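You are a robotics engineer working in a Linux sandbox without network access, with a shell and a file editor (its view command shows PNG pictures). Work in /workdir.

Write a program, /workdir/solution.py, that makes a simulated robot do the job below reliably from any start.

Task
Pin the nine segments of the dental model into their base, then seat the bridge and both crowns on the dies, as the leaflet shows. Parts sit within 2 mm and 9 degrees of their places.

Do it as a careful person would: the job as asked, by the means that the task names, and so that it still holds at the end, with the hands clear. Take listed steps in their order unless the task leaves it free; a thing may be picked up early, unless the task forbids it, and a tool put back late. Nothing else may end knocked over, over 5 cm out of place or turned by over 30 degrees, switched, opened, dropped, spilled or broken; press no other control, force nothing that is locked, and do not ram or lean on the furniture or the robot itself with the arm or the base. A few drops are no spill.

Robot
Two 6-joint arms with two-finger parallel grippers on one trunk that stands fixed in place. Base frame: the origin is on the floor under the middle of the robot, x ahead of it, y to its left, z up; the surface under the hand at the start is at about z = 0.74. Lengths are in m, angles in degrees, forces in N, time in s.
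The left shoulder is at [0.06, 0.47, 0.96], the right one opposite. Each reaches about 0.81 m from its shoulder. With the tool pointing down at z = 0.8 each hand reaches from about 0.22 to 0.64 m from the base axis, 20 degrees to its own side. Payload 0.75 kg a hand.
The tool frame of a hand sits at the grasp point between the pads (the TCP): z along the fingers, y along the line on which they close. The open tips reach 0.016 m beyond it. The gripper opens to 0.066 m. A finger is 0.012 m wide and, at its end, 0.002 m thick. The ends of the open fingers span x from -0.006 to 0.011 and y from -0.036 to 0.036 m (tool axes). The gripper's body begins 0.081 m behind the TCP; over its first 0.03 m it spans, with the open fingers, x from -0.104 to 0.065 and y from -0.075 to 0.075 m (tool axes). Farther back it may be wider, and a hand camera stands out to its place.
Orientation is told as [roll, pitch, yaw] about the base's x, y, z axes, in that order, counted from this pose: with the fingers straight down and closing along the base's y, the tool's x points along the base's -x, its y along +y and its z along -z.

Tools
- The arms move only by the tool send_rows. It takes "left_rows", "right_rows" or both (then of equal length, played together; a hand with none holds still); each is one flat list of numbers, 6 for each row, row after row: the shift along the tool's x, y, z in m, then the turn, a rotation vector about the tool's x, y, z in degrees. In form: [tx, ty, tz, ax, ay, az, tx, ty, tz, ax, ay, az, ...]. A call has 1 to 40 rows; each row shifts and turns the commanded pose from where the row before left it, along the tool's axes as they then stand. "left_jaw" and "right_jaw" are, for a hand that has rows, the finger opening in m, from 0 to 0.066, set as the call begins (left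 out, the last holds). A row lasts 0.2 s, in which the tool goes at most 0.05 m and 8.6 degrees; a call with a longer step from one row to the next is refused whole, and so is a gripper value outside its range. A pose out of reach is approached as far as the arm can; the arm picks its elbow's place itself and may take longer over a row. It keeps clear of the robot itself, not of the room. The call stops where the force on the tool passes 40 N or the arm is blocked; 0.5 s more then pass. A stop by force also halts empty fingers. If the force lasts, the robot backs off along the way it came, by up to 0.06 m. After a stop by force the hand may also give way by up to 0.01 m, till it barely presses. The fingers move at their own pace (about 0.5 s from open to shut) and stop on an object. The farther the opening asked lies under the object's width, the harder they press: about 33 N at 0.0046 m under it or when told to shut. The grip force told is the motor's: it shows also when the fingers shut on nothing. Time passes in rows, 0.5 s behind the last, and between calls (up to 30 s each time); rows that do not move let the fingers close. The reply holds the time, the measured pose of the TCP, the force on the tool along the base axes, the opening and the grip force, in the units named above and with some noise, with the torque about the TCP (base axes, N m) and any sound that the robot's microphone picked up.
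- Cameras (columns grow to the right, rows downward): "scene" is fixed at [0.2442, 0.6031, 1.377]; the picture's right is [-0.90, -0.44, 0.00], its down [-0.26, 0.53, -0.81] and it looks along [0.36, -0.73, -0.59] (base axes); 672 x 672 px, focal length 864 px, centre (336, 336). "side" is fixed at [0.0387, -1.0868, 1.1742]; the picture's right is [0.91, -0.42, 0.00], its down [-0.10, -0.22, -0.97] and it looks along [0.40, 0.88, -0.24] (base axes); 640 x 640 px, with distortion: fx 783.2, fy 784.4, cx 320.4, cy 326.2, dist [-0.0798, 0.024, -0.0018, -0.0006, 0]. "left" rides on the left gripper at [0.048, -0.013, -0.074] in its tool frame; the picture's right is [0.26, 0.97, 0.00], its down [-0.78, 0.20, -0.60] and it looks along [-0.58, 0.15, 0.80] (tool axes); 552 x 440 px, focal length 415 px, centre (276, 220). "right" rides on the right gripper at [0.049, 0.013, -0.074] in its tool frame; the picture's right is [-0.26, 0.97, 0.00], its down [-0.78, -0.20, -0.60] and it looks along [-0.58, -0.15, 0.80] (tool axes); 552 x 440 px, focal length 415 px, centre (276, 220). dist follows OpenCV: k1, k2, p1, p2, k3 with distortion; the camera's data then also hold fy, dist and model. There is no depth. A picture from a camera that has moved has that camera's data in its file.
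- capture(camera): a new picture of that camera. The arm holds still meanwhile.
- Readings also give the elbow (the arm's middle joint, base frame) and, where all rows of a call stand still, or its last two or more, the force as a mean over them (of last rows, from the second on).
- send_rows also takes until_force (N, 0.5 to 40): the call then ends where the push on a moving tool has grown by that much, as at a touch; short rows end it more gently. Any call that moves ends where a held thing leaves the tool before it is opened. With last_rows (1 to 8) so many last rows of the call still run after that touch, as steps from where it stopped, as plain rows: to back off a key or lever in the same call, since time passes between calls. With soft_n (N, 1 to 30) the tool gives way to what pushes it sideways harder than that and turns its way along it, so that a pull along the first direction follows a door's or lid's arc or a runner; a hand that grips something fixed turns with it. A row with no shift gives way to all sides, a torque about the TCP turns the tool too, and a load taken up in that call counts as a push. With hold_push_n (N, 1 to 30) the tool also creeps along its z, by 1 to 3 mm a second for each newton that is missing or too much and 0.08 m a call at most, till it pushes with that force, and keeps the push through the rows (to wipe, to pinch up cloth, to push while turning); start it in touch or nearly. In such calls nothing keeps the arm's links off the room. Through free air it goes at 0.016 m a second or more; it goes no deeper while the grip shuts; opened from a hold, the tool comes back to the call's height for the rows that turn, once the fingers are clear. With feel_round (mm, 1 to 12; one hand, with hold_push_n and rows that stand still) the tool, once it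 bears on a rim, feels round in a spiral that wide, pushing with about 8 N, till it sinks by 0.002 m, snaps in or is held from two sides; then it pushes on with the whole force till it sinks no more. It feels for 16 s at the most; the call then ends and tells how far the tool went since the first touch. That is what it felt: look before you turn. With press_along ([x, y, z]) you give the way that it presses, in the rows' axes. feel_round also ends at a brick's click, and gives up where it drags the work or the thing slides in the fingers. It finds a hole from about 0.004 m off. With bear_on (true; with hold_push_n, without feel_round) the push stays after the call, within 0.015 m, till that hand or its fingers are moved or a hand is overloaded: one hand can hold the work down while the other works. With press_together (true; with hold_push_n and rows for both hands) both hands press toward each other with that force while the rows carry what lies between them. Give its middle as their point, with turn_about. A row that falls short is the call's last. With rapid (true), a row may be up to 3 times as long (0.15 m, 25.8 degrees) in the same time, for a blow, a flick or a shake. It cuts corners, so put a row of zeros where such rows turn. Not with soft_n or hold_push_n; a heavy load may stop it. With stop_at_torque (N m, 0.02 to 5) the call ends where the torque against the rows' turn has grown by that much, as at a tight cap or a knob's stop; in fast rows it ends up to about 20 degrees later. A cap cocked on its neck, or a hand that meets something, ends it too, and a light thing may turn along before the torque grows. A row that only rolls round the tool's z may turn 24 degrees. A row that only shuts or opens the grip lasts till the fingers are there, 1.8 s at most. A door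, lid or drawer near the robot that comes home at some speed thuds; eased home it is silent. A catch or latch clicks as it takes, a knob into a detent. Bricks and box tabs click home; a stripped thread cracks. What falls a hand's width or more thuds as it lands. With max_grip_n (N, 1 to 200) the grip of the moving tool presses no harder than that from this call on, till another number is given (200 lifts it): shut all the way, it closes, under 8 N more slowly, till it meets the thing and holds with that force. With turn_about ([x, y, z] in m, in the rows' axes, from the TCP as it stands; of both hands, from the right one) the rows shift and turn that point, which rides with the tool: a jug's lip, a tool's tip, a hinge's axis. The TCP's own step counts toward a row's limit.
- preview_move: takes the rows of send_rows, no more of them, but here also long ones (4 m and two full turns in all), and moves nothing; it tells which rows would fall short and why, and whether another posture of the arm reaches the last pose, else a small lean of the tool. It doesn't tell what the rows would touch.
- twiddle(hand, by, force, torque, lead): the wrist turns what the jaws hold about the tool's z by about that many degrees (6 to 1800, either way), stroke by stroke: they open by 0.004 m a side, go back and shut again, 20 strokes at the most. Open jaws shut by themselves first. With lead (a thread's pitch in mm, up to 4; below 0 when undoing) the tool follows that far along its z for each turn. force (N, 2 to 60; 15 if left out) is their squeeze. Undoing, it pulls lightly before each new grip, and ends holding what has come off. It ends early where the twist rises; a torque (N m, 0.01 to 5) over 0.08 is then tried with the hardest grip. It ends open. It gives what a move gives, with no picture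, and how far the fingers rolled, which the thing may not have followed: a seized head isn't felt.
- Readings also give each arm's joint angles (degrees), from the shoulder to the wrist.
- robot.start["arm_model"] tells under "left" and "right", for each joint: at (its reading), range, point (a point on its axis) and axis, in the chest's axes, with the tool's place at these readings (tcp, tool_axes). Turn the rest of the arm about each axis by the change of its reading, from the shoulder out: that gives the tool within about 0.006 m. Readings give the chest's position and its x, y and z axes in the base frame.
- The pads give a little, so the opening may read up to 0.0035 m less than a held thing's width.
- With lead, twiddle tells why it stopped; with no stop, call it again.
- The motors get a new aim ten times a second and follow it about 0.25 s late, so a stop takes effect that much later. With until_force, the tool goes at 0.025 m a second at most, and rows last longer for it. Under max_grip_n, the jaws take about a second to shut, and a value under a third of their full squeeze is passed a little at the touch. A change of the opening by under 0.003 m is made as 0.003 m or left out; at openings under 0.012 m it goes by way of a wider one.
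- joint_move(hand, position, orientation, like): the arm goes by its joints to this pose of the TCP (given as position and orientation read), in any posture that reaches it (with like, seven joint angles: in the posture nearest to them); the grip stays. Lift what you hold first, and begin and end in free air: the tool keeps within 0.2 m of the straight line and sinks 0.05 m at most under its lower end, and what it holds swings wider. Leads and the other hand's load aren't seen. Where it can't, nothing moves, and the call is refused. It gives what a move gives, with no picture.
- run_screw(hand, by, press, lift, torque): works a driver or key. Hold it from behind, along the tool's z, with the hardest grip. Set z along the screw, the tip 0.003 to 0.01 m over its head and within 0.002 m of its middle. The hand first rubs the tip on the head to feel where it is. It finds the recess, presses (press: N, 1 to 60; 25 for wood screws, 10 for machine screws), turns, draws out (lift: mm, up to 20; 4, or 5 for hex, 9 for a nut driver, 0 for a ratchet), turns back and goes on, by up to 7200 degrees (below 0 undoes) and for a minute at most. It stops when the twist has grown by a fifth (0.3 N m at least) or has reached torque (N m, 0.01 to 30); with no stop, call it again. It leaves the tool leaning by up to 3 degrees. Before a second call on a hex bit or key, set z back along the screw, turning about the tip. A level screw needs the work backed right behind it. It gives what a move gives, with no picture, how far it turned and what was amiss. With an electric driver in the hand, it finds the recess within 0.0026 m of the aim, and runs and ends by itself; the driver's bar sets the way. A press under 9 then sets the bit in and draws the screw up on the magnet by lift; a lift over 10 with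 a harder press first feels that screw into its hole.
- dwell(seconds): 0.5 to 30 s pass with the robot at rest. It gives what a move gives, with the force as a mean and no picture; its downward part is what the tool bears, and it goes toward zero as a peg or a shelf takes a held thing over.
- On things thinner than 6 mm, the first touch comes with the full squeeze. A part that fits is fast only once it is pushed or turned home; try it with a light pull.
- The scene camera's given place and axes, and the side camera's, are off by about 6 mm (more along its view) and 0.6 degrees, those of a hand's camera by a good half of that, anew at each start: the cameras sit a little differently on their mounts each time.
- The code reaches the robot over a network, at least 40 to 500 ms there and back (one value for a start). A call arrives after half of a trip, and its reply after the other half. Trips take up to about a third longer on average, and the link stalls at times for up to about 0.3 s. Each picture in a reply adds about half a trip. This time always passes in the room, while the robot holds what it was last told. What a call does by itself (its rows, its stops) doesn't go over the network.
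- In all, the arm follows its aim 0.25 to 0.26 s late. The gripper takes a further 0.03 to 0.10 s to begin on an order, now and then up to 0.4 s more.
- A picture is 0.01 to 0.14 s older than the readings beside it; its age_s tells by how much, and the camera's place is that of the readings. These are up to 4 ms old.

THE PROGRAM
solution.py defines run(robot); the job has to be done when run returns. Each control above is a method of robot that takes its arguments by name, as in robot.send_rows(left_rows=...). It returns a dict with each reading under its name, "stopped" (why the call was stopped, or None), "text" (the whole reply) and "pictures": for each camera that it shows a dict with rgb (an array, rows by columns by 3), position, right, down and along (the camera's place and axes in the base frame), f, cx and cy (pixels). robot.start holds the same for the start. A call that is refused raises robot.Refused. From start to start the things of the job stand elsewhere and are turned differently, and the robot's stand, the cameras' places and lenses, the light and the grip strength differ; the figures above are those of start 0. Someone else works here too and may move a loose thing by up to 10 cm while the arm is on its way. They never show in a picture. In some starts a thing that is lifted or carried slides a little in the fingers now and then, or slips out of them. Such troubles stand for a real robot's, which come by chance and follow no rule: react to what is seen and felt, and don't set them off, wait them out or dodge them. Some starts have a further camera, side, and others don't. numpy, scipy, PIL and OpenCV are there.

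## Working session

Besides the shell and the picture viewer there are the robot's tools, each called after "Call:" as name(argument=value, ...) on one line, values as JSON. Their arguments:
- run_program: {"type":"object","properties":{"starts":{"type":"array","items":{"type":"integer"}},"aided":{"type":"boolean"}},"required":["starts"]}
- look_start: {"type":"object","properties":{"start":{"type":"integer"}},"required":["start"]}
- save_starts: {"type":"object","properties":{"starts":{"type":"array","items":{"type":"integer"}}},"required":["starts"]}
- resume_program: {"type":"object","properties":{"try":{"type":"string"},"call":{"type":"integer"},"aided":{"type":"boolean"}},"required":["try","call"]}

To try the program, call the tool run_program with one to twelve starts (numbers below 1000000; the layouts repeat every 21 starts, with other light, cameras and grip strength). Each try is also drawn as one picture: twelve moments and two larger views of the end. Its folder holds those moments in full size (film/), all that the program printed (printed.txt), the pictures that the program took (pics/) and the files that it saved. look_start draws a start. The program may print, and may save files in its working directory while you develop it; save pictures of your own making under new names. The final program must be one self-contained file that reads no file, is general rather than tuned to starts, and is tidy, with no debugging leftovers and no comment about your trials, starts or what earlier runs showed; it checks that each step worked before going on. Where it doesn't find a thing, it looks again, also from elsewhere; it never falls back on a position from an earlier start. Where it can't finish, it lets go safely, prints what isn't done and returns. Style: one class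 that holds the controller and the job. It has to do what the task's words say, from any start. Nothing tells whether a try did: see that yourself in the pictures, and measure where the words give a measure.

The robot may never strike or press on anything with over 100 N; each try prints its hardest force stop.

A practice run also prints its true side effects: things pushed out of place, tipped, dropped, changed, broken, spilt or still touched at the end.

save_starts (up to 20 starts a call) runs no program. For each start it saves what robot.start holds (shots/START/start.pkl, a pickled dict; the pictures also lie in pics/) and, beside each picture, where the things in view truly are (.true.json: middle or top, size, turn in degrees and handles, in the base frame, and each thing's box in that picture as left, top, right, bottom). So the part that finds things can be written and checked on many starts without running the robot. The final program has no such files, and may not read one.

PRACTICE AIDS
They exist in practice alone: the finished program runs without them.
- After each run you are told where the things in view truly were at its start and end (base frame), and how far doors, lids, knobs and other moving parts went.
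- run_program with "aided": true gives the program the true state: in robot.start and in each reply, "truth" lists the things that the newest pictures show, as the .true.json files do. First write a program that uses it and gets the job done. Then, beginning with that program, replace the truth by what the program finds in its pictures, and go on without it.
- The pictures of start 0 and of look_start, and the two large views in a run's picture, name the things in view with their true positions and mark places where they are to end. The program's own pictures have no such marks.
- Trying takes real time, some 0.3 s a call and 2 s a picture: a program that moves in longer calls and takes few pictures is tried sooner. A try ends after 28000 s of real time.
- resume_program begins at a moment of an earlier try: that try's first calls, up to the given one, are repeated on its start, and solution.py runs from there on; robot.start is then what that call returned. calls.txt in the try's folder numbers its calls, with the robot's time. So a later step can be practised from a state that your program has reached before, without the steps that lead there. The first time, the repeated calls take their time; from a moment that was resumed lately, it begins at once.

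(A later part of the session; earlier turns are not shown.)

```bash
cd /workdir && wc -l job.py && sed -n 1,420p job.py
```

```text
1184 job.py
"""Pins the nine segments of a dental model into their base, then seats the bridge and the crowns.

Lengths are in mm and poses are 4 x 4 matrices. One Kalman filter holds the poses of all things together with
the errors of the arms; it is fed by fitting the outlines of solid models to the hand cameras' pictures. While
one hand sets a part, the other watches it from the side.
"""
from itertools import product
from types import SimpleNamespace

import cv2
import numpy as np
from scipy.spatial import ConvexHull
from scipy.spatial.transform import Rotation

# ---------------------------------------------------------------------------------------------------- geometry

UP = np.array([0., 0., 1.])
DOWN = np.diag([-1., 1., -1.])


def pose(rotation=np.eye(3), place=(0, 0, 0)):
    matrix = np.eye(4)
    matrix[:3, :3], matrix[:3, 3] = rotation, place
    return matrix


def rotation_of(vector):
    return cv2.Rodrigues(np.asarray(vector, float))[0]


def vector_of(rotation):
    return Rotation.from_matrix(rotation).as_rotvec()


def at(x, y, z, yaw=0.):
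    """An upright pose, turned by yaw degrees."""
    return pose(rotation_of(UP * np.radians(yaw)), (x, y, z))


def raised(matrix, height):
    return at(0, 0, height) @ matrix


def inverse(matrix):
    return pose(matrix[:3, :3].T, -matrix[:3, :3].T @ matrix[:3, 3])


def put(matrix, points):
    return np.asarray(points) @ matrix[:3, :3].T + matrix[:3, 3]


def step(twist):
    """The pose that a shift and a rotation vector lead to."""
    return pose(rotation_of(twist[3:]), twist[:3])


def gap(start, end):
    """The shift and rotation vector from one pose to another, in the axes of the first."""
    between = inverse(start) @ end
    return np.r_[between[:3, 3], vector_of(between[:3, :3])]


def adjoint(matrix):
    """Carries small twists out of a frame into its parent."""
    rotation = matrix[:3, :3]
    return np.block([[rotation, np.cross(matrix[:3, 3], rotation.T).T], [np.zeros((3, 3)), rotation]])


def aimed(azimuth, tilt):
    """Tool axes with the fingers leaning from straight down toward the azimuth."""
    return rotation_of([0, 0, np.radians(azimuth)]) @ rotation_of([0, -np.radians(tilt), 0]) @ DOWN


def unit(vectors):
    return vectors / (np.linalg.norm(vectors, axis=-1, keepdims=True) + 1e-12)


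def spread(shift, turn):
    """A pose's covariance from its deviations in mm and degrees."""
    return np.diag(np.r_[np.broadcast_to(shift, 3), np.radians(np.broadcast_to(turn, 3))] ** 2)


# -------------------------------------------------------------------------------------------------------- arms

SIDE = {'left': 1, 'right': -1}
OTHER = {'left': 'right', 'right': 'left'}
UPPER_ARM, FOREARM, WRIST = np.hypot(60, 300), 300., 199.7
SAG, FRICTION = np.radians([[0, -1.35, -.4, 0, -.2, 0], [.25, .85, .35, .18, .2, .26]])
DECISIVE = np.radians([.35, .5, .6, .7, .7, .7])
JOINT_RANGE = np.radians([[-170, 170], [-100, 68], [4, 175], [-170, 170], [3, 124], [-170, 170]])


def shoulder(hand):
    return np.array([60., 470. * SIDE[hand], 960.])


def forward(hand, joints):
    """The tool's pose, the joints' twists and the elbow's place."""
    turning, bending = UP * -SIDE[hand], np.array([0., 1., 0.])
    links = ((0, 0, 0), (0, 0, 0), (60, 0, 300), (0, 0, 0), (0, 0, FOREARM), (0, 0, 0))
    rotation, place, axes, places = np.eye(3), shoulder(hand), [], []
    for link, axis, angle in zip(links, (turning, bending, bending, turning, bending, turning), joints):
        place = place + rotation @ link
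        axes.append(rotation @ axis)
        places.append(place)
        rotation = rotation @ rotation_of(axis * angle)
    return pose(rotation, place + WRIST * rotation[:, 2]), np.c_[np.cross(places, axes), axes].T, places[2]


def reach_left(hand, tool):
    """How much farther the arm could stretch."""
    return UPPER_ARM + FOREARM - np.linalg.norm(put(tool, -WRIST * UP) - shoulder(hand))


def solve_arm(hand, tool):
    """The joint angles for a tool pose, elbow up; None out of reach."""
    wrist = put(tool, -WRIST * UP) - shoulder(hand)
    cosine = (wrist @ wrist - UPPER_ARM ** 2 - FOREARM ** 2) / (2 * UPPER_ARM * FOREARM)
    if abs(cosine) > 0.9995:
        return None
    bend, lean, waist = np.arccos(cosine), np.arctan2(60, 300), np.arctan2(wrist[1], wrist[0])
    upper = (np.arctan2(np.hypot(*wrist[:2]), wrist[2]) - lean
             - np.arctan2(FOREARM * np.sin(bend), UPPER_ARM + FOREARM * cosine))
    rest = (rotation_of(UP * waist) @ rotation_of([0, upper + bend + lean, 0])).T @ tool[:3, :3]
    sign = -SIDE[hand]
    joints = np.array([sign * waist, upper, bend + lean, sign * np.arctan2(rest[1, 2], rest[0, 2]),
                       np.arccos(np.clip(rest[2, 2], -1, 1)), sign * np.arctan2(rest[2, 1], -rest[2, 0])])
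    return joints if np.all((joints > JOINT_RANGE[:, 0]) & (joints < JOINT_RANGE[:, 1])) else None


def trail_terms(hand, joints, ways):
    """How the joints' sags and frictions add up to their lag behind the command when they slide these ways."""
    loads = np.ones(6)
    loads[1] = np.linalg.norm((put(forward(hand, joints)[0], -100 * UP) - shoulder(hand))[:2]) / 550
    return loads[:, None] * np.c_[np.eye(6), np.diag(ways)]


def tool_from(position, orientation):
    return pose(Rotation.from_euler('xyz', orientation, degrees=True).as_matrix() @ DOWN, np.array(position) * 1e3)


def read_joints(reply, hand):
    """The joint angles that agree best with all readings of an arm."""
    joints = np.radians(np.delete(reply[hand + '_joint angles'], 2))
    read = tool_from(reply[hand + '_position'], reply[hand + '_orientation'])
    tool, twists, elbow = forward(hand, joints)
    weights = np.r_[1, 1, 1, np.full(3, np.degrees(1))]
    rows = np.vstack([weights[:, None] * adjoint(inverse(tool)) @ twists, np.degrees(np.eye(6)),
                      (adjoint(at(*-elbow)) @ twists)[:3] * [1, 1, 0, 0, 0, 0]])
    misses = np.r_[weights * gap(tool, read), np.zeros(6), np.array(reply[hand + '_elbow']) * 1e3 - elbow]
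    return joints + np.linalg.lstsq(rows, misses, rcond=None)[0]


# ------------------------------------------------------------------------------------------------ solid models

# What sets a colour off from the pale bench, as weights of red, green and blue and of a change either way (gloss).
TINT = {'pale': (0, 0, 0, 0), 'dark': (-1 / 3, -1 / 3, -1 / 3, 0), 'tan': (.5, .5, -1, 0), 'red': (1, -.7, -.3, 0),
        'green': (-.7, .8, -.4, 0), 'blue': (-.6, -.5, .8, 0), 'purple': (.3, -1, .5, 0),
        'gold': (.4, .3, -1, .3), 'silver': (-.08, -.08, -.08, .6), 'white': (0, 0, 0, .35)}


def box(xs, ys, zs):
    return np.array(list(product(xs, ys, zs)), float)


def rings(x, y, levels, oval=1., turn=0., corners=10):
    """Corners of a round body with the given (height, radius) levels."""
    angles = (np.arange(corners) + .5) * 2 * np.pi / corners
    points = [(r * np.cos(a), r * oval * np.sin(a), z) for z, r in levels for a in angles]
    return put(at(x, y, 0, -np.degrees(turn)), points)


def slab(half_outline, levels):
    """Corners of a plate that is symmetric about its x axis, with the given (height, inset) levels."""
    outline = np.vstack([half_outline, np.array(half_outline)[::-1] * [1, -1]])
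    normals = unit(np.roll(outline, -1, 0) - outline)[:, ::-1] * [1, -1]
    before = np.roll(normals, 1, 0)
    outward = (normals + before) / (1 + (normals * before).sum(1))[:, None]
    return np.vstack([np.c_[outline - inset * outward, np.full(len(outline), z)] for z, inset in levels])


def model(pieces, spacing=.6):
    """A body made of convex (corners, colour) pieces, with points along all their edges."""
    solids, samples = [], []
    for index, (corners, colour) in enumerate(pieces):
        hull = ConvexHull(corners)
        centre = corners.mean(0)
        radius = np.linalg.norm(corners - centre, axis=1).max()
        solids.append(SimpleNamespace(planes=np.unique(hull.equations.round(5), axis=0), corners=corners,
                                      centre=centre, radius=radius, tint=TINT[colour]))
        for face, side in product(range(len(hull.simplices)), range(3)):
            normal, next_normal = hull.equations[[face, hull.neighbors[face, side]], :3]
            if face < hull.neighbors[face, side] and normal @ next_normal < .9999:
                start, end = corners[np.delete(hull.simplices[face], side)]
                count = int(np.linalg.norm(end - start) / (spacing * max(1., radius / 25))) + 1
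                samples += [np.r_[start + (end - start) * (i + .5) / count, (end - start) / count,
                                  normal, next_normal, index] for i in range(count)]
    points, runs, normals, next_normals, owners = np.split(np.array(samples), [3, 6, 9, 12], axis=1)
    return SimpleNamespace(solids=solids, points=points, runs=runs, normals=normals, next_normals=next_normals,
                           owners=owners[:, 0].astype(int))


def entry(planes, origins, rays):
    """How far along each ray a convex solid begins; infinite where the ray's line misses it."""
    rates = rays @ planes[:, :3].T + 1e-9
    crossings = -(origins @ planes[:, :3].T + planes[:, 3]) / rates
    near = np.where(rates < 0, crossings, -np.inf).max(-1)
    return np.where(near < np.where(rates > 0, crossings, np.inf).min(-1), near, np.inf)


def clearance(bodies, points):
    """The least distance (or a little less) from the points to the (pose, model) bodies."""
    return min((put(inverse(place), points) @ solid.planes[:, :3].T + solid.planes[:, 3]).max(1).min()
               for place, shape in bodies for solid in shape.solids)


# A segment's x runs along the arch, its y toward the tongue, and z = 0 is its sole. Its gum is a profile swept
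# through (x, y, turn) stations; teeth are (x, y, half length, half width, height, turn); a die has
# (x, y, stump radius, collar radius); the first pin is the thick one.
TOOTH = ((0, .88), (.32, 1.01), (.62, 1.), (.96, .74), (1., .58))
SHOULDER, STUMP_TOP = 15., 20.
CROSS_PINS = ((0, -3.56), (0, 3.56))
SEGMENTS = {
    'front teeth segment': dict(
        seat=(-23.14, -2.76, -75.61), stand='left stand', slot=(-16.27, 2.81), pins=((-12.28, 3.62), (13.25, 2.42)),
        stations=((-14.9, 6.7, 1.04), (-10.67, 1.08, .68), (-5.56, -2.04, .34), (0, -3.05, 0), (5.44, -2.12, -.3),
                  (10.88, .38, -.62), (16.4, 4.78, -.75)),
        teeth=((-13.15, 4.42, 3.25, 2.63, 7.7, .95), (-7.73, -.61, 4.25, 2.73, 8.4, .55),
               (.35, -2.68, 4.38, 2.7, 8.4, -.03), (7.57, -.97, 3.31, 2.63, 7.7, -.41),
               (13.59, 2.68, 3.88, 3.47, 8.35, -.67))),
    'canine segment': dict(
        seat=(-17.12, 15.62, -142.87), stand='left stand', slot=(30.16, 0), pins=CROSS_PINS,
        stations=((-3.5, 0, .09), (3.5, 0, -.11)), teeth=((0, 0, 3.9, 3.73, 8.4, 0),)),
    'purple die': dict(
        seat=(-10.8, -19.38, -27.36), stand='right stand', slot=(-35.9, 0), pins=CROSS_PINS,
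        stations=((-3.63, 0, .08), (3.63, 0, -.07)), die=(0, .14, 1.97, 3.53)),
    'premolar segment': dict(
        seat=(-7.09, 20.92, -156.76), stand='right stand', slot=(-71.38, 0), pins=((-3.51, -.1), (3.45, -.13)),
        stations=((-7.4, 0, .11), (0, -.45, 0), (7.4, 0, -.13)),
        teeth=((-3.95, -.05, 3.88, 4.62, 7.5, .03), (3.75, -.05, 3.92, 4.62, 7.6, -.05))),
    'bare ridge segment': dict(
        seat=(-3.8, -22.41, -19.94), stand='right stand', slot=(71.19, 0), pins=CROSS_PINS,
        stations=((-3.47, 0, .04), (3.47, 0, -.05))),
    'blue die': dict(
        seat=(5.49, 25.11, -168.21), stand='right stand', slot=(37.76, 0), pins=CROSS_PINS,
        stations=((-5.42, 0, .06), (5.42, 0, -.07)), die=(-.05, .14, 3.42, 5.1)),
    'red die': dict(
        seat=(5.21, -25.02, -12.48), stand='left stand', slot=(-64.4, 0), pins=CROSS_PINS,
        stations=((-5.41, 0, .06), (5.41, 0, -.06)), die=(-.05, .12, 3.42, 5.1)),
    'green die': dict(
        seat=(17.55, 26.8, -175.86), stand='left stand', slot=(64.41, 0), pins=CROSS_PINS,
        stations=((-6.28, 0, .06), (6.28, 0, -.06)), die=(.92, .08, 3.42, 5.1)),
    'back molar segment': dict(
        seat=(18.69, -26.8, -3.93), stand='right stand', slot=(0, 0), pins=((-3.81, .03), (3.96, .03)),
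        stations=((-7.8, 0, .08), (0, -.3, 0), (7.9, 0, -.08)), teeth=((-2.35, 0, 5.5, 5.45, 7.15, 0),)),
}
CROWN = ((0, 4.7), (2.8, 5.12), (5.3, 5.05), (7.4, 4.5), (8.15, 3.25))
BRIDGE = ((-8.5, 0, ((0, 3.35), (2.8, 3.62), (5.3, 3.6), (7.4, 3.1), (7.95, 2.1))),
          (-1., -.3, ((.3, 1.4), (2.2, 2.8), (4.6, 3.55), (6.8, 3.45), (7.5, 2.9))), (8.5, 0, CROWN))


def segment(name, seat, stand, slot, pins, stations, teeth=(), die=None):
    top = 14.9 if teeth else 12.55 if die else 14.
    across, heights = np.array([(-6.77, 0), (6.77, 0), (-6.77, 10.1), (6.77, 10.1), (-4.55, top), (4.55, top)]).T
    sections = [np.c_[x + across * np.sin(a), y + across * np.cos(a), heights] for x, y, a in stations]
    pieces = [(np.vstack(pair), 'tan') for pair in zip(sections, sections[1:])]
    pieces += [(rings(*pins[0], ((0, 1.22), (-7.4, 1.22), (-11, .35))), 'tan'),
               (rings(*pins[1], ((0, .82), (-5.3, .82), (-8.7, .3))), 'tan')]
    for x, y, length, width, height, turn in teeth:
        pieces.append((rings(x, y, [(top + z * height, r * length) for z, r in TOOTH], width / length, turn), 'tan'))
    holds = [(x, y, top + .5) for x, y, *_ in teeth] or [(0, 0, 7.5)]
    if len(teeth) > 2:
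        holds.append(np.mean([holds[0], holds[-1]], 0))
    if die:
        x, y, stump, collar = die
        pieces += [(rings(x, y, ((top, .9 * collar), (SHOULDER, collar)), corners=12), 'tan'),
                   (rings(x, y, ((SHOULDER, stump), (STUMP_TOP, .87 * stump)), corners=16), name.split()[0])]
        holds = [(x, y, SHOULDER + 1.1)]
    return SimpleNamespace(shape=model(pieces), support=stand, slot=at(*slot, 0), seat=at(*seat[:2], 0, seat[2]),
                           hand=stand.split()[0], holds=holds, depth=11., pins=pins, dies=(), give=np.ones(3),
                           feet=np.c_[pins, (-11, -8.7)], free_side=-np.sign(seat[1]) * (len(teeth) < 3))


def stump(die):
    return np.array([*SEGMENTS[die]['die'][:2], SHOULDER])


def stump_place(die):
    return put(at(*SEGMENTS[die]['seat'][:2], 0, SEGMENTS[die]['seat'][2]), stump(die))


def crown(die, colour, slot):
    return SimpleNamespace(shape=model([(rings(0, 0, CROWN, corners=16), colour)]), support='tile', hand='right',
                           slot=at(slot, 0, 0), seat=at(*stump_place(die), SEGMENTS[die]['seat'][2]), dies=(die,),
                           holds=[(0, 0, 1.8)], depth=STUMP_TOP - SHOULDER, pins=(), feet=np.zeros((1, 3)),
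                           free_side=-1, give=np.array([.08, .25, .08]))


def bridge():
    dies = ('purple die', 'red die')
    small, big = map(stump_place, dies)
    yaw = np.degrees(np.arctan2(*(big - small)[1::-1]))
    return SimpleNamespace(shape=model([(rings(*piece, corners=16), 'silver') for piece in BRIDGE]), support='tile',
                           hand='right', slot=at(0, 0, 0, 90), seat=at(*(small + big) / 2, yaw), dies=dies,
                           holds=[(x, 0, 1.8) for x in (-6, 8.5)], depth=STUMP_TOP - SHOULDER, pins=(),
                           feet=np.array([(x, y, 0) for x, y, _ in BRIDGE[::-2]]), free_side=0,
                           give=np.array([.2, .6, .8]))


# The parts in the leaflet's order.
PARTS = {name: segment(name, **sizes) for name, sizes in SEGMENTS.items()}
PARTS.update({'silver bridge': bridge(), 'gold crown': crown('blue die', 'gold', -45),
              'white crown': crown('green die', 'white', 45)})

BENCH = 740.
BLOCK = ((37.6, 32), (28.3, 40.5), (12.6, 40.3), (-24.4, 29.4), (-39.1, 13.8))
RIM = ((41.5, 34.3), (29.9, 44.5), (12.2, 44.3), (-26.7, 33.1), (-43.1, 15.5))
HOLES = [(rings(*put(part.seat, (*pin, 0))[:2], ((-.2, radius), (.03, radius)), corners=12), 'dark')
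         for part in PARTS.values() for pin, radius in zip(part.pins, (1.42, 1.02))]
STAND = model([(slab(((90, 22.5), (88.5, 24), (-88.5, 24), (-90, 22.5)), ((0, .5), (-.8, 0), (-22, 0))), 'dark')])
TILE = model([(slab(((64.9, 23.2), (64.2, 23.9), (-64.2, 23.9), (-64.9, 23.2)),
                    ((0, 1.1), (-1, 0), (-4.7, 0), (-6, .6))), 'dark')])
BASE = model([(slab(RIM, ((-13.7, 1.15), (-15, 0), (-19.7, .5))), 'blue'),
              (slab(BLOCK, ((0, 0), (-13.7, -.25))), 'pale')] + HOLES)

# What carries the parts: its model, the height of its top, the hand that looks for it and how it may be turned.
SUPPORTS = {
    'base': SimpleNamespace(shape=BASE, top=BENCH + 43.7, hand='right', yaws=range(-12, 13, 6)),
    'left stand': SimpleNamespace(shape=STAND, top=BENCH + 22, hand='left', yaws=range(-150, -29, 6)),
    'right stand': SimpleNamespace(shape=STAND, top=BENCH + 22, hand='right', yaws=range(-150, -29, 6)),
    'tile': SimpleNamespace(shape=TILE, top=BENCH + 6, hand='right', yaws=range(-150, -29, 6)),
}
SHAPES = {name: thing.shape for name, thing in {**SUPPORTS, **PARTS}.items()}

# The hand in tool axes; a finger's y counts from its pad. With the tool leaning, NIB is the fingers' lowest spot.
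FINGER_ROOT = box((-15.2, 16.25), (3.85, 19.05), (-22,))
FINGERTIP = np.vstack([box((-1.25, 8.7), (0, 1.6), (16.55,)), FINGER_ROOT])
FINGER_BACK = np.vstack([FINGER_ROOT, box((-32, 32), (2, 42), (-81,))])
FINGERS = {sign: model([(piece * [1, sign, 1], 'dark') for piece in (FINGERTIP, FINGER_BACK)]) for sign in (1, -1)}
PALM = model([(piece, 'dark') for piece in (
    box((-107, -20), (-24, 24), (-135, -81)), box((-32, 32), (-75, 75), (-118, -81)),
    box((-35, 35), (-35, 35), (-240, -118)), box((30, 68), (-32, 32), (-100, -65)))], spacing=4)
NIB = np.array([8., 0., 16.5])
PAD_GIVE = 1.6


def fingers(tool, opening):
    return [(tool @ at(0, sign * opening / 2, 0), shape) for sign, shape in FINGERS.items()]


def whole_hand(tool, opening):
    return fingers(tool, opening) + [(tool, PALM)]


def cloud(bodies, every=1):
    return np.vstack([put(place, shape.points[::every]) for place, shape in bodies])


def overlap(bodies, points, margin):
    """How far the (pose, model) bodies must rise to be clear of the points and of the bench."""
    rise = -np.inf
    for place, shape in bodies:
        local = put(inverse(place), points)
        for solid in shape.solids:
            rise = max(rise, BENCH + margin - put(place, solid.corners)[:, 2].min(),
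                       -entry(solid.planes - [0, 0, 0, margin], local, place[2, :3]).min(initial=np.inf))
    return rise


def loosened(width):
    """The least opening that lets go of a width; the jaws reach narrower ones only by way of a wider one."""
    return max(width + 4, 12)


def release_height(tool, width, points):
    """How far over this pose the fingers can let go without touching the points."""
    near = points[np.linalg.norm(points - tool[:3, 3], axis=1) < 60]
    return max(0., *(overlap(fingers(tool, opening), near, .4) for opening in np.linspace(width, loosened(width), 3)))


def pinch(points, tool):
    """Where the pads would meet a part: (middle along y, width, skew of the line between the two in degrees)."""
    x, y, z = put(inverse(tool), points).T
    back = 16.55 - z
    between = (back > 0) & (x > -1.25 - .362 * back) & (x < 8.7 + .196 * back)
    if between.sum() < 6:
        return 0., 0., 90.
    sides = []
    for sign in (1, -1):
        out = (sign * y - .1 * back)[between]
        weights = np.exp((out - out.max()) / .2)
        sides.append(np.r_[weights @ np.c_[x, z][between] / weights.sum(), sign * out.max()])
    width = sides[0][2] - sides[1][2]
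    return (sides[0][2] + sides[1][2]) / 2, width, np.degrees(np.arctan2(np.hypot(*(sides[0] - sides[1])[:2]), width))


# ---------------------------------------------------------------------------------------------------- pictures

def camera_pose(shot):
    left, _, right = np.linalg.svd(np.array([shot['right'], shot['down'], shot['along']]).T)
    return pose(left @ right, np.array(shot['position']) * 1e3)


def project(picture, points):
    """Pixels of points in the camera's axes."""
    return points[..., :2] / np.maximum(points[..., 2:], 1.) * picture.focal + picture.centre


def rays_through(picture, pixels):
    return unit(np.c_[(pixels - picture.centre) / picture.focal, np.ones(len(pixels))])


def colours_at(image, pixels):
    pixels = pixels.astype(np.float32)
    return cv2.remap(image, pixels[..., 0], pixels[..., 1], cv2.INTER_LINEAR, borderMode=cv2.BORDER_REPLICATE)


def in_view(picture, pixels, border=4):
    return np.all((pixels > border) & (pixels < picture.size - 1 - border), axis=-1)
```

```bash
cd /workdir && sed -n 420,800p job.py
```

```text
def cast(bodies, origin, rays):
    """For each ray the first (body, piece) that it meets, (-1, -1) for none, and that piece's tint."""
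    depths, hits, tints = np.full(len(rays), np.inf), np.full((len(rays), 2), -1), np.zeros((len(rays), 4))
    for number, (place, shape) in enumerate(bodies):
        start, directions = put(inverse(place), origin), rays @ place[:3, :3]
        for index, solid in enumerate(shape.solids):
            toward = solid.centre - start
            near = np.flatnonzero(toward @ toward - np.maximum(directions @ toward, 0) ** 2 < solid.radius ** 2)
            if len(near):
                found = entry(solid.planes, start, directions[near])
                first = (found > 0) & (found < depths[near])
                depths[near[first]], hits[near[first]], tints[near[first]] = found[first], (number, index), solid.tint
    return hits, tints


def agreement(changes, tints):
    """How far changes of colour go the expected ways."""
    return (changes * tints[..., :3]).sum(-1) + np.abs(changes).mean(-1) * np.abs(tints[..., 3])


def find_edges(picture, pixels, normals, tints, reach):
    """How far along each normal the colour changes most steeply in the expected way, and whether it does at all."""
    steps = np.arange(-reach - 2, reach + 2.1, .5)
    colours = colours_at(picture.image, pixels[:, None] + normals[:, None] * steps[:, None])
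    inner, outer = (colours[:, :-4] + colours[:, 1:-3]) / 2, (colours[:, 3:-1] + colours[:, 4:]) / 2
    # Ratios of colours hold in light and shade alike.
    gates = np.clip(agreement(np.log((inner + 10) / (outer + 10)), tints[:, None]) / .08, 0, 1)
    scores = np.linalg.norm(inner - outer, axis=2) * gates / np.minimum(5 + (inner + outer).mean(2) / 25, 11)
    # A glossy thing has glints within, so its outermost edge counts.
    peaks = np.pad((scores[:, 1:-1] >= scores[:, :-2]) & (scores[:, 1:-1] > scores[:, 2:]), ((0, 0), (1, 1)))
    clear = np.tanh(scores / 2.5) ** 2 * peaks
    outermost = clear * np.cumprod(1 - .8 * clear[:, ::-1], 1)[:, ::-1] / (1 - .8 * clear)
    merits = np.where(tints[:, 3:] != 0, outermost, scores) * np.exp(-.5 * (steps[2:-2] / (reach + 1)) ** 2)
    best = np.clip(merits.argmax(1), 1, scores.shape[1] - 2)
    before, peak, after = (scores[np.arange(len(best)), best + i] for i in (-1, 0, 1))
    between = np.clip(.5 * (before - after) / np.minimum(before - 2 * peak + after, -1e-6), -1, 1)
    return steps[best + 2] + .5 * between, peak > 1


# ----------------------------------------------------------------------------------------------------- the job

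FRAMES = [hand + kind for hand in SIDE for kind in ('', ' joints', ' camera')] + list(SHAPES)
SLOT = {name: slice(6 * i, 6 * i + 6) for i, name in enumerate(FRAMES)}
SWAY = spread(1., .3)
CRUISE = BENCH + 88
STROKE, HOVER, DRIFT = 11., 1.4, .27


class Trouble(Exception):
    """A step did not work."""


class DentalJob:
    """The controller of both arms and the job that it does."""

    def __init__(self, robot):
        self.robot = robot
        self.reply = robot.start
        self.random = np.random.default_rng(0)
        self.joints = {hand: read_joints(robot.start, hand) for hand in SIDE}
        self.offsets = {hand: np.zeros(6) for hand in SIDE}
        self.parent, self.local = {}, {}
        self.covariance = np.zeros((6 * len(FRAMES),) * 2)
        self.command, self.mount = {}, {}
        self.leaning = {hand: np.zeros(6) for hand in SIDE}
        self.trail = {hand: np.r_[SAG, FRICTION] for hand in SIDE}
        self.trail_doubt = {hand: np.diag(np.radians([.05] + [.25] * 5 + [.1, .2] + [.1] * 4) ** 2) for hand in SIDE}
        self.done = []
        for hand in SIDE:
            self.mount[hand] = inverse(forward(hand, self.joints[hand])[0]) @ camera_pose(robot.start['pictures'][hand])
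            self.assume(hand, None, np.eye(4), SWAY)
            self.assume(hand + ' camera', hand, self.mount[hand], spread(3, .2))
            self.covariance[SLOT[hand + ' joints'], SLOT[hand + ' joints']] = np.diag(np.radians([1.5, 1, 1, 3, 3, 1.5]) ** 2)

    # ------------------------------------------------------------------------------------ where things are

    def assume(self, name, parent, place, covariance):
        """Forgets what was known of a frame and puts it at a place in its parent."""
        self.parent[name], self.local[name] = parent, place
        self.covariance[SLOT[name]] = self.covariance[:, SLOT[name]] = 0
        self.loosen(name, covariance)

    def loosen(self, name, covariance):
        self.covariance[SLOT[name], SLOT[name]] += covariance

    def slacken(self, name, degrees):
        """Allows for a part's having turned so far: in a hand mostly about the line between the pads."""
        turns = PARTS[name].give * degrees
        if self.parent[name] in SIDE:
            to_pads = adjoint(inverse(self.local[name]) @ at(*NIB))
            self.loosen(name, to_pads @ spread(.06 * degrees, turns * [.4, 1, .4]) @ to_pads.T)
        else:
            self.loosen(name, spread(.15 * degrees, turns))

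    def world(self, name):
        if name in SIDE:
            return forward(name, self.joints[name] + self.offsets[name])[0] @ self.local[name]
        return self.world(self.parent[name]) @ self.local[name] if self.parent[name] else self.local[name]

    def twists(self, name):
        """How each error of the estimate would move a frame."""
        twists = self.twists(self.parent[name]) if self.parent[name] else np.zeros((6, len(self.covariance)))
        twists[:, SLOT[name]] = adjoint(self.world(name))
        if name in SIDE:
            twists[:, SLOT[name + ' joints']] = forward(name, self.joints[name] + self.offsets[name])[1]
        return twists

    def relative_twists(self, name, viewer):
        return adjoint(inverse(self.world(name))) @ (self.twists(name) - self.twists(viewer))

    def hand_over(self, name, parent):
        """From now on the part moves with another parent."""
        change = np.eye(len(self.covariance))
        change[SLOT[name]] = self.relative_twists(name, parent)
        self.covariance = change @ self.covariance @ change.T
        self.parent[name], self.local[name] = parent, inverse(self.world(parent)) @ self.world(name)

    def snapshot(self):
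        return dict(self.parent), dict(self.local), dict(self.offsets), self.covariance.copy()

    def restore(self, snapshot, correction=None):
        self.parent, self.local, self.offsets, self.covariance = (kept.copy() for kept in snapshot)
        if correction is not None:
            self.local = {name: place @ step(correction[SLOT[name]]) for name, place in self.local.items()}
            self.offsets = {hand: old + correction[SLOT[hand + ' joints']] for hand, old in self.offsets.items()}

    def opening(self, hand):
        return self.reply[hand + '_grip_width'] * 1e3

    def things(self, without=()):
        """(pose, model) of all things that stand somewhere."""
        return [(self.world(name), shape) for name, shape in SHAPES.items()
                if name in self.local and self.parent[name] not in SIDE and name not in without]

    # ---------------------------------------------------------------------------------------------- seeing

    def capture(self, hand):
        shot = self.robot.capture(camera=hand)['pictures'][hand]
        # The joints creep, so the camera's own place is fresher than the last move's readings.
        joints = solve_arm(hand, camera_pose(shot) @ inverse(self.mount[hand]))
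        self.joints[hand] = self.joints[hand] if joints is None else joints
        self.loosen(hand, spread(.08, .05))
        return SimpleNamespace(hand=hand, camera=hand + ' camera', image=shot['rgb'].astype(np.float32), focal=shot['f'],
                               centre=np.array([shot['cx'], shot['cy']]) - .5, size=np.array(shot['rgb'].shape[1::-1]))

    def outline(self, picture, names):
        """Points where the named things' outlines should show in the picture, and the change of colour there."""
        scene = [(name, self.world(name), shape) for name, shape in SHAPES.items() if name in self.local]
        for hand in SIDE:
            body = fingers if hand == picture.hand else whole_hand
            scene += [(hand, *piece) for piece in body(self.world(hand), self.opening(hand))]
        camera = self.world(picture.camera)
        found = []
        for number, (name, place, shape) in enumerate(scene):
            if name in names:
                view = inverse(camera) @ place
                points, turn = put(view, shape.points), view[:3, :3].T
                facing = [(points * (normals @ turn)).sum(1) < 0 for normals in (shape.normals, shape.next_normals)]
                rim = (facing[0] != facing[1]) & (points[:, 2] > 30) & in_view(picture, project(picture, points))
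                if name in SIDE:
                    rim &= shape.points[:, 2] > -20
                points, runs = points[rim], shape.runs[rim] @ turn
                across = np.cross(points, runs)
                across *= np.sign((across * ((shape.normals + shape.next_normals)[rim] @ turn)).sum(1))[:, None]
                lengths = np.linalg.norm(project(picture, points + runs) - project(picture, points), axis=1)
                found.append(np.c_[points, across, lengths, np.full(len(points), number), shape.owners[rim]])
        found = np.vstack(found)
        points, across, owners = found[:, :3], found[:, 3:6], found[:, 7:].astype(int)
        across = across / (np.linalg.norm(across[:, :2], axis=1, keepdims=True) + 1e-9)
        pixels, normals = project(picture, points), across[:, :2]
        probes = np.vstack([pixels + normals * out for out in (-2.5, -.4, 2.)])
        hits, tints = cast([body[1:] for body in scene], camera[:3, 3], rays_through(picture, probes) @ camera[:3, :3].T)
        hits, tints = hits.reshape(3, -1, 2), tints.reshape(3, -1, 4)
        hiding = np.array([name in SIDE and name not in names for name, _, _ in scene] + [False])
        change = tints[1] - tints[2]
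        keep = (hits[1] == owners).all(1) & ~hiding[hits[..., 0]].any(0) & change.any(1)
        points, across = points[keep], across[keep]
        slopes = picture.focal / points[:, 2:] * across @ camera[:3, :3].T
        return SimpleNamespace(
            names=np.array([name for name, _, _ in scene])[owners[keep, 0]], points=put(camera, points),
            pixels=pixels[keep], normals=normals[keep], weights=np.minimum(found[keep, 6] / 2, 1),
            tints=(change[keep] / np.abs(change[keep]).sum(1, keepdims=True) ** .5).astype(np.float32),
            slopes=np.c_[slopes, np.cross(put(camera, points), slopes)])

    def search(self, names, pictures):
        """A correction that brings the first named thing, with those on it, near its outline in the pictures."""
        place = self.world(names[0])
        twists = self.relative_twists(names[0], pictures[0].camera)
        root = np.linalg.cholesky(twists @ self.covariance @ twists.T + spread(.01, .01))
        views, stiffness = [], np.zeros((6, 6))
        for picture in pictures:
            outline = self.outline(picture, names)
            if len(outline.points):
                some = self.random.choice(len(outline.points), 160, p=outline.weights / outline.weights.sum())
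                to_camera, points = inverse(self.world(picture.camera)), outline.points[some]
                pixels = outline.pixels[some]
                moves = np.array([project(picture, put(to_camera, points + twist[:3] + np.cross(twist[3:], points))) - pixels
                                  for twist in (adjoint(place) @ root).T * .01]) / .01
                views.append((picture, pixels, outline.normals[some], outline.tints[some], moves.astype(np.float32)))
                stiffness += np.einsum('ink,jnk->ij', moves, moves) / 160 / len(pictures)
        widest = np.sqrt(np.linalg.eigvalsh(stiffness)[-1])
        guesses = self.random.standard_normal((int(np.clip(400 * widest, 600, 9000)), 6)) * 1.5
        guesses[0] = 0
        for radius in (7, 5, 3.5, 2.5, 2, 1.5, 1.5)[0 if widest > 8 else 2:]:
            scores = -.004 * (guesses ** 2).sum(1)
            for picture, pixels, normals, tints, moves in views:
                image = cv2.GaussianBlur(picture.image, (0, 0), radius / 2.5)
                moved = pixels + np.tensordot(guesses, moves, 1)
                inner, outer = (colours_at(image, moved + normals * out) for out in (-radius, radius))
                contrast = agreement(inner - outer, tints) / ((inner + outer) @ np.full(3, 1 / 6, np.float32) + 25)
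                scores += (np.tanh(contrast / .3).clip(-.3) * in_view(picture, moved, 0)).mean(1) / len(views)
            best = guesses[np.argsort(-scores)[:40]]
            scatter = np.linalg.cholesky(np.linalg.inv(2 * np.eye(6) + stiffness / (.4 * radius) ** 2))
            guesses = np.vstack([best, np.repeat(best, 20, 0) + self.random.standard_normal((800, 6)) @ scatter.T])
        return self.covariance @ twists.T @ np.linalg.solve(root.T, best[0])

    def shown(self, names, pictures):
        """The share of the named things' outlines that the pictures show where they are expected."""
        found = total = 0.
        for picture in pictures:
            outline = self.outline(picture, names)
            if len(outline.points):
                misses, sharp = find_edges(picture, outline.pixels, outline.normals, outline.tints, 2)
                found += outline.weights @ (sharp & (np.abs(misses) < 1))
                total += outline.weights.sum()
        return found / max(total, 20)

    def weigh_edges(self, picture, names, reach, correction):
        """What the edges near the outlines tell of the estimate's errors: an information matrix and vector."""
        information, pull = np.zeros_like(self.covariance), np.zeros(len(self.covariance))
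        outline = self.outline(picture, names)
        if not len(outline.points):
            return information, pull
        misses, sharp = find_edges(picture, outline.pixels, outline.normals, outline.tints, reach)
        weights = outline.weights * sharp / (1 + (misses / (.3 * reach + .1)) ** 2) ** 2 / .5 ** 2
        for name in set(outline.names):
            mine = outline.names == name
            rows = outline.slopes[mine] @ (self.twists(name) - self.twists(picture.camera))
            # Blur and tint may swell or shift an outline as a whole, which tells nothing of its pose.
            bias = np.c_[np.ones(mine.sum()), outline.normals[mine]]
            weighted = weights[mine, None] * bias
            taken_up = np.linalg.solve(bias.T @ weighted + np.diag(np.array([.3, .15, .15]) ** -2), weighted.T)
            weighing = weights[mine] * rows.T - rows.T @ weighted @ taken_up
            information += weighing @ rows
            pull += weighing @ (misses[mine] + rows @ correction)
        return information, pull

    def observe(self, name, *pictures, least=.5):
        """Fits a thing, and the parts on it, to the pictures. Returns the share of the outline that was found;
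        with less than the least share the estimate stays as it was and 0 is returned."""
        names = [name] + [part for part in PARTS if self.parent.get(part) == name]
        before = self.snapshot()
        if name in SIDE:
            correction, reaches = np.zeros(len(self.covariance)), (24, 16, 12, 8, 5, 3, 2, 2)
        else:
            correction, reaches = self.search(names, pictures), (4, 3, 2, 2, 2)
        for reach in reaches:
            self.restore(before, correction)
            information, pull = map(sum, zip(*(self.weigh_edges(each, names, reach, correction) for each in pictures)))
            covariance = np.linalg.solve(np.eye(len(pull)) + self.covariance @ information, self.covariance)
            correction = covariance @ pull
        self.restore(before, correction)
        self.covariance = (covariance + covariance.T) / 2
        share = self.shown(names, pictures)
        if share < least:
            self.restore(before)
        return share * (share >= least)

    def follow(self, name, pictures):
        """Fits a part to the pictures; if they don't agree well, allows for its having turned farther."""
        before, fits = self.snapshot(), []
        for degrees in (0, 5, 14):
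            self.restore(before)
            self.slacken(name, degrees)
            share = self.observe(name, *pictures)
            fits.append((share * (1 - degrees / 140), self.snapshot()))
            if share > .8:
                break
        share, state = max(fits, key=lambda fit: fit[0])
        self.restore(state if share else before)
        return share

    def likely_places(self, name, picture):
        """Where a support's footprint shows best in the picture, laid flat on the bench."""
        support, cell = SUPPORTS[name], 2.5
        solid = support.shape.solids[0]
        x, y = np.meshgrid(np.arange(240, 800, cell), np.arange(-500, 500, cell), indexing='ij')
        camera = self.world(picture.camera)
        points = np.dstack([x, y, np.full(x.shape, support.top + solid.corners[:, 2].mean())])
        pixels = project(picture, put(inverse(camera), points))
        rays = unit(points.reshape(-1, 3) - camera[:3, 3])
        hits, _ = cast(fingers(self.world(picture.hand), self.opening(picture.hand)), camera[:3, 3], rays)
        seen = cv2.erode((in_view(picture, pixels) & (hits[:, 0] < 0).reshape(x.shape)).astype(np.float32), np.ones((5, 5)))
        flat = colours_at(cv2.GaussianBlur(picture.image, (0, 0), .8), pixels)
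        level = np.log(flat + 10) @ np.float32(np.array(solid.tint[:3]) - (name == 'base') * np.mean(solid.tint[:3]))
        around = cv2.blur(level * seen, (13, 13)) / (cv2.blur(seen, (13, 13)) + 1e-3)
        level = np.tanh((level - around) / .25) * seen
        scores = []
        for yaw in support.yaws:
            kernel = np.zeros((91, 91), np.float32)
            corners = put(at(0, 0, 0, yaw), solid.corners)[:, 1::-1] / cell + 45
            border = cv2.convexHull(corners.round().astype(np.int32))
            cv2.drawContours(kernel, [border], 0, 1, 2 if name == 'base' else cv2.FILLED)
            scores.append(cv2.filter2D(level.astype(np.float32), -1, kernel - cv2.blur(kernel, (9, 9))))
        best, turned = np.max(scores, 0), np.argmax(scores, 0)
        if name != 'base':
            best[y * SIDE[support.hand] < -40] = 0
        for _ in range(7):
            spot = np.unravel_index(best.argmax(), best.shape)
            best[np.hypot(x - x[spot], y - y[spot]) < 25] = 0
            yield at(x[spot], y[spot], support.top, support.yaws[turned[spot]])

    def spot(self, name, picture):
        """Looks for a support all over the picture."""
        before, fits = self.snapshot(), []
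        for place in list(self.likely_places(name, picture)):
            self.restore(before)
            if name not in self.local:
                for part_name, part in PARTS.items():
                    if part.support == name:
                        self.assume(part_name, name, part.slot, spread((.2, .2, .1), (.5, .5, 1)))
            self.assume(name, None, place, spread((25, 25, .5), (.1, .1, 5)))
            # The place was taken from this picture, so it shares the camera's error.
            twists = self.relative_twists(name, picture.camera)
            sight = unit(put(inverse(place), self.world(picture.camera)[:3, 3]))
            rows = np.vstack([np.cross(sight, np.eye(3)) @ twists[:3], twists[5] * 100])
            gain = self.covariance @ rows.T @ np.linalg.inv(rows @ self.covariance @ rows.T + 5 ** 2 * np.eye(4))
            self.covariance -= gain @ rows @ self.covariance
            share = self.observe(name, picture, least=.6)
            fits.append((share, self.snapshot()))
            if share > .8:
                break
        share, state = max(fits, key=lambda fit: fit[0])
        self.restore(state if share else before)
        return share > 0

    # ---------------------------------------------------------------------------------------------- moving

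    def note(self, reply):
        """Takes in new readings. What was learnt of an arm in one posture fades as it moves to another."""
        self.reply = reply
        for hand in SIDE:
            joints = read_joints(reply, hand)
            travel, self.joints[hand] = np.abs(joints - self.joints[hand]), joints
            keep = np.exp(-max(travel.sum() - .006, 0) / 3)
            self.local[hand] = step(keep * gap(np.eye(4), self.local[hand]))
            self.covariance[SLOT[hand]] *= keep
            self.covariance[:, SLOT[hand]] *= keep
            self.loosen(hand, (1 - keep ** 2) * SWAY)
            self.trail_doubt[hand] += np.diag(min(travel.max(), .4) ** 1.4 * np.r_[.004, [.016] * 5, [.004] * 6]) ** 2

    def joints_for(self, hand, tool):
        """The readings at which the tool truly has this pose."""
        joints = solve_arm(hand, tool @ inverse(self.local[hand]))
        if joints is None:
            raise Trouble(f'a pose is out of the {hand} arm\'s reach')
        return joints - self.offsets[hand]

    def lead(self, hand, goal, ways):
        """The command that holds the joints at a goal against their weight, and against friction along the ways."""
        command = goal + trail_terms(hand, goal, ways) @ self.trail[hand]
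        command[2] = max(command[2], np.radians(14))
        return command

    def learn_trail(self, hand, start, ways):
        """Notes how far the joints that slid stayed behind their command."""
        joints, doubt = self.joints[hand], self.trail_doubt[hand]
        rows = trail_terms(hand, joints, ways)
        surprise = solve_arm(hand, self.command[hand]) - joints - rows @ self.trail[hand]
        slid = (np.abs(ways) == 1) & ((ways * (joints - start) > np.radians(.15)) | (ways * surprise > 0))
        tool, twists, _ = forward(hand, joints)
        scatter = np.linalg.solve(adjoint(inverse(tool)) @ twists, spread(.45, .2) ** .5)[slid]
        rows, noise = rows[slid], scatter @ scatter.T + np.radians(.025) ** 2 * np.eye(slid.sum())
        gain = doubt @ rows.T @ np.linalg.inv(rows @ doubt @ rows.T + noise)
        self.trail[hand] += gain @ surprise[slid]
        doubt -= gain @ rows @ doubt

    def command_joints(self, hand, joints):
        tool = forward(hand, joints)[0]
```

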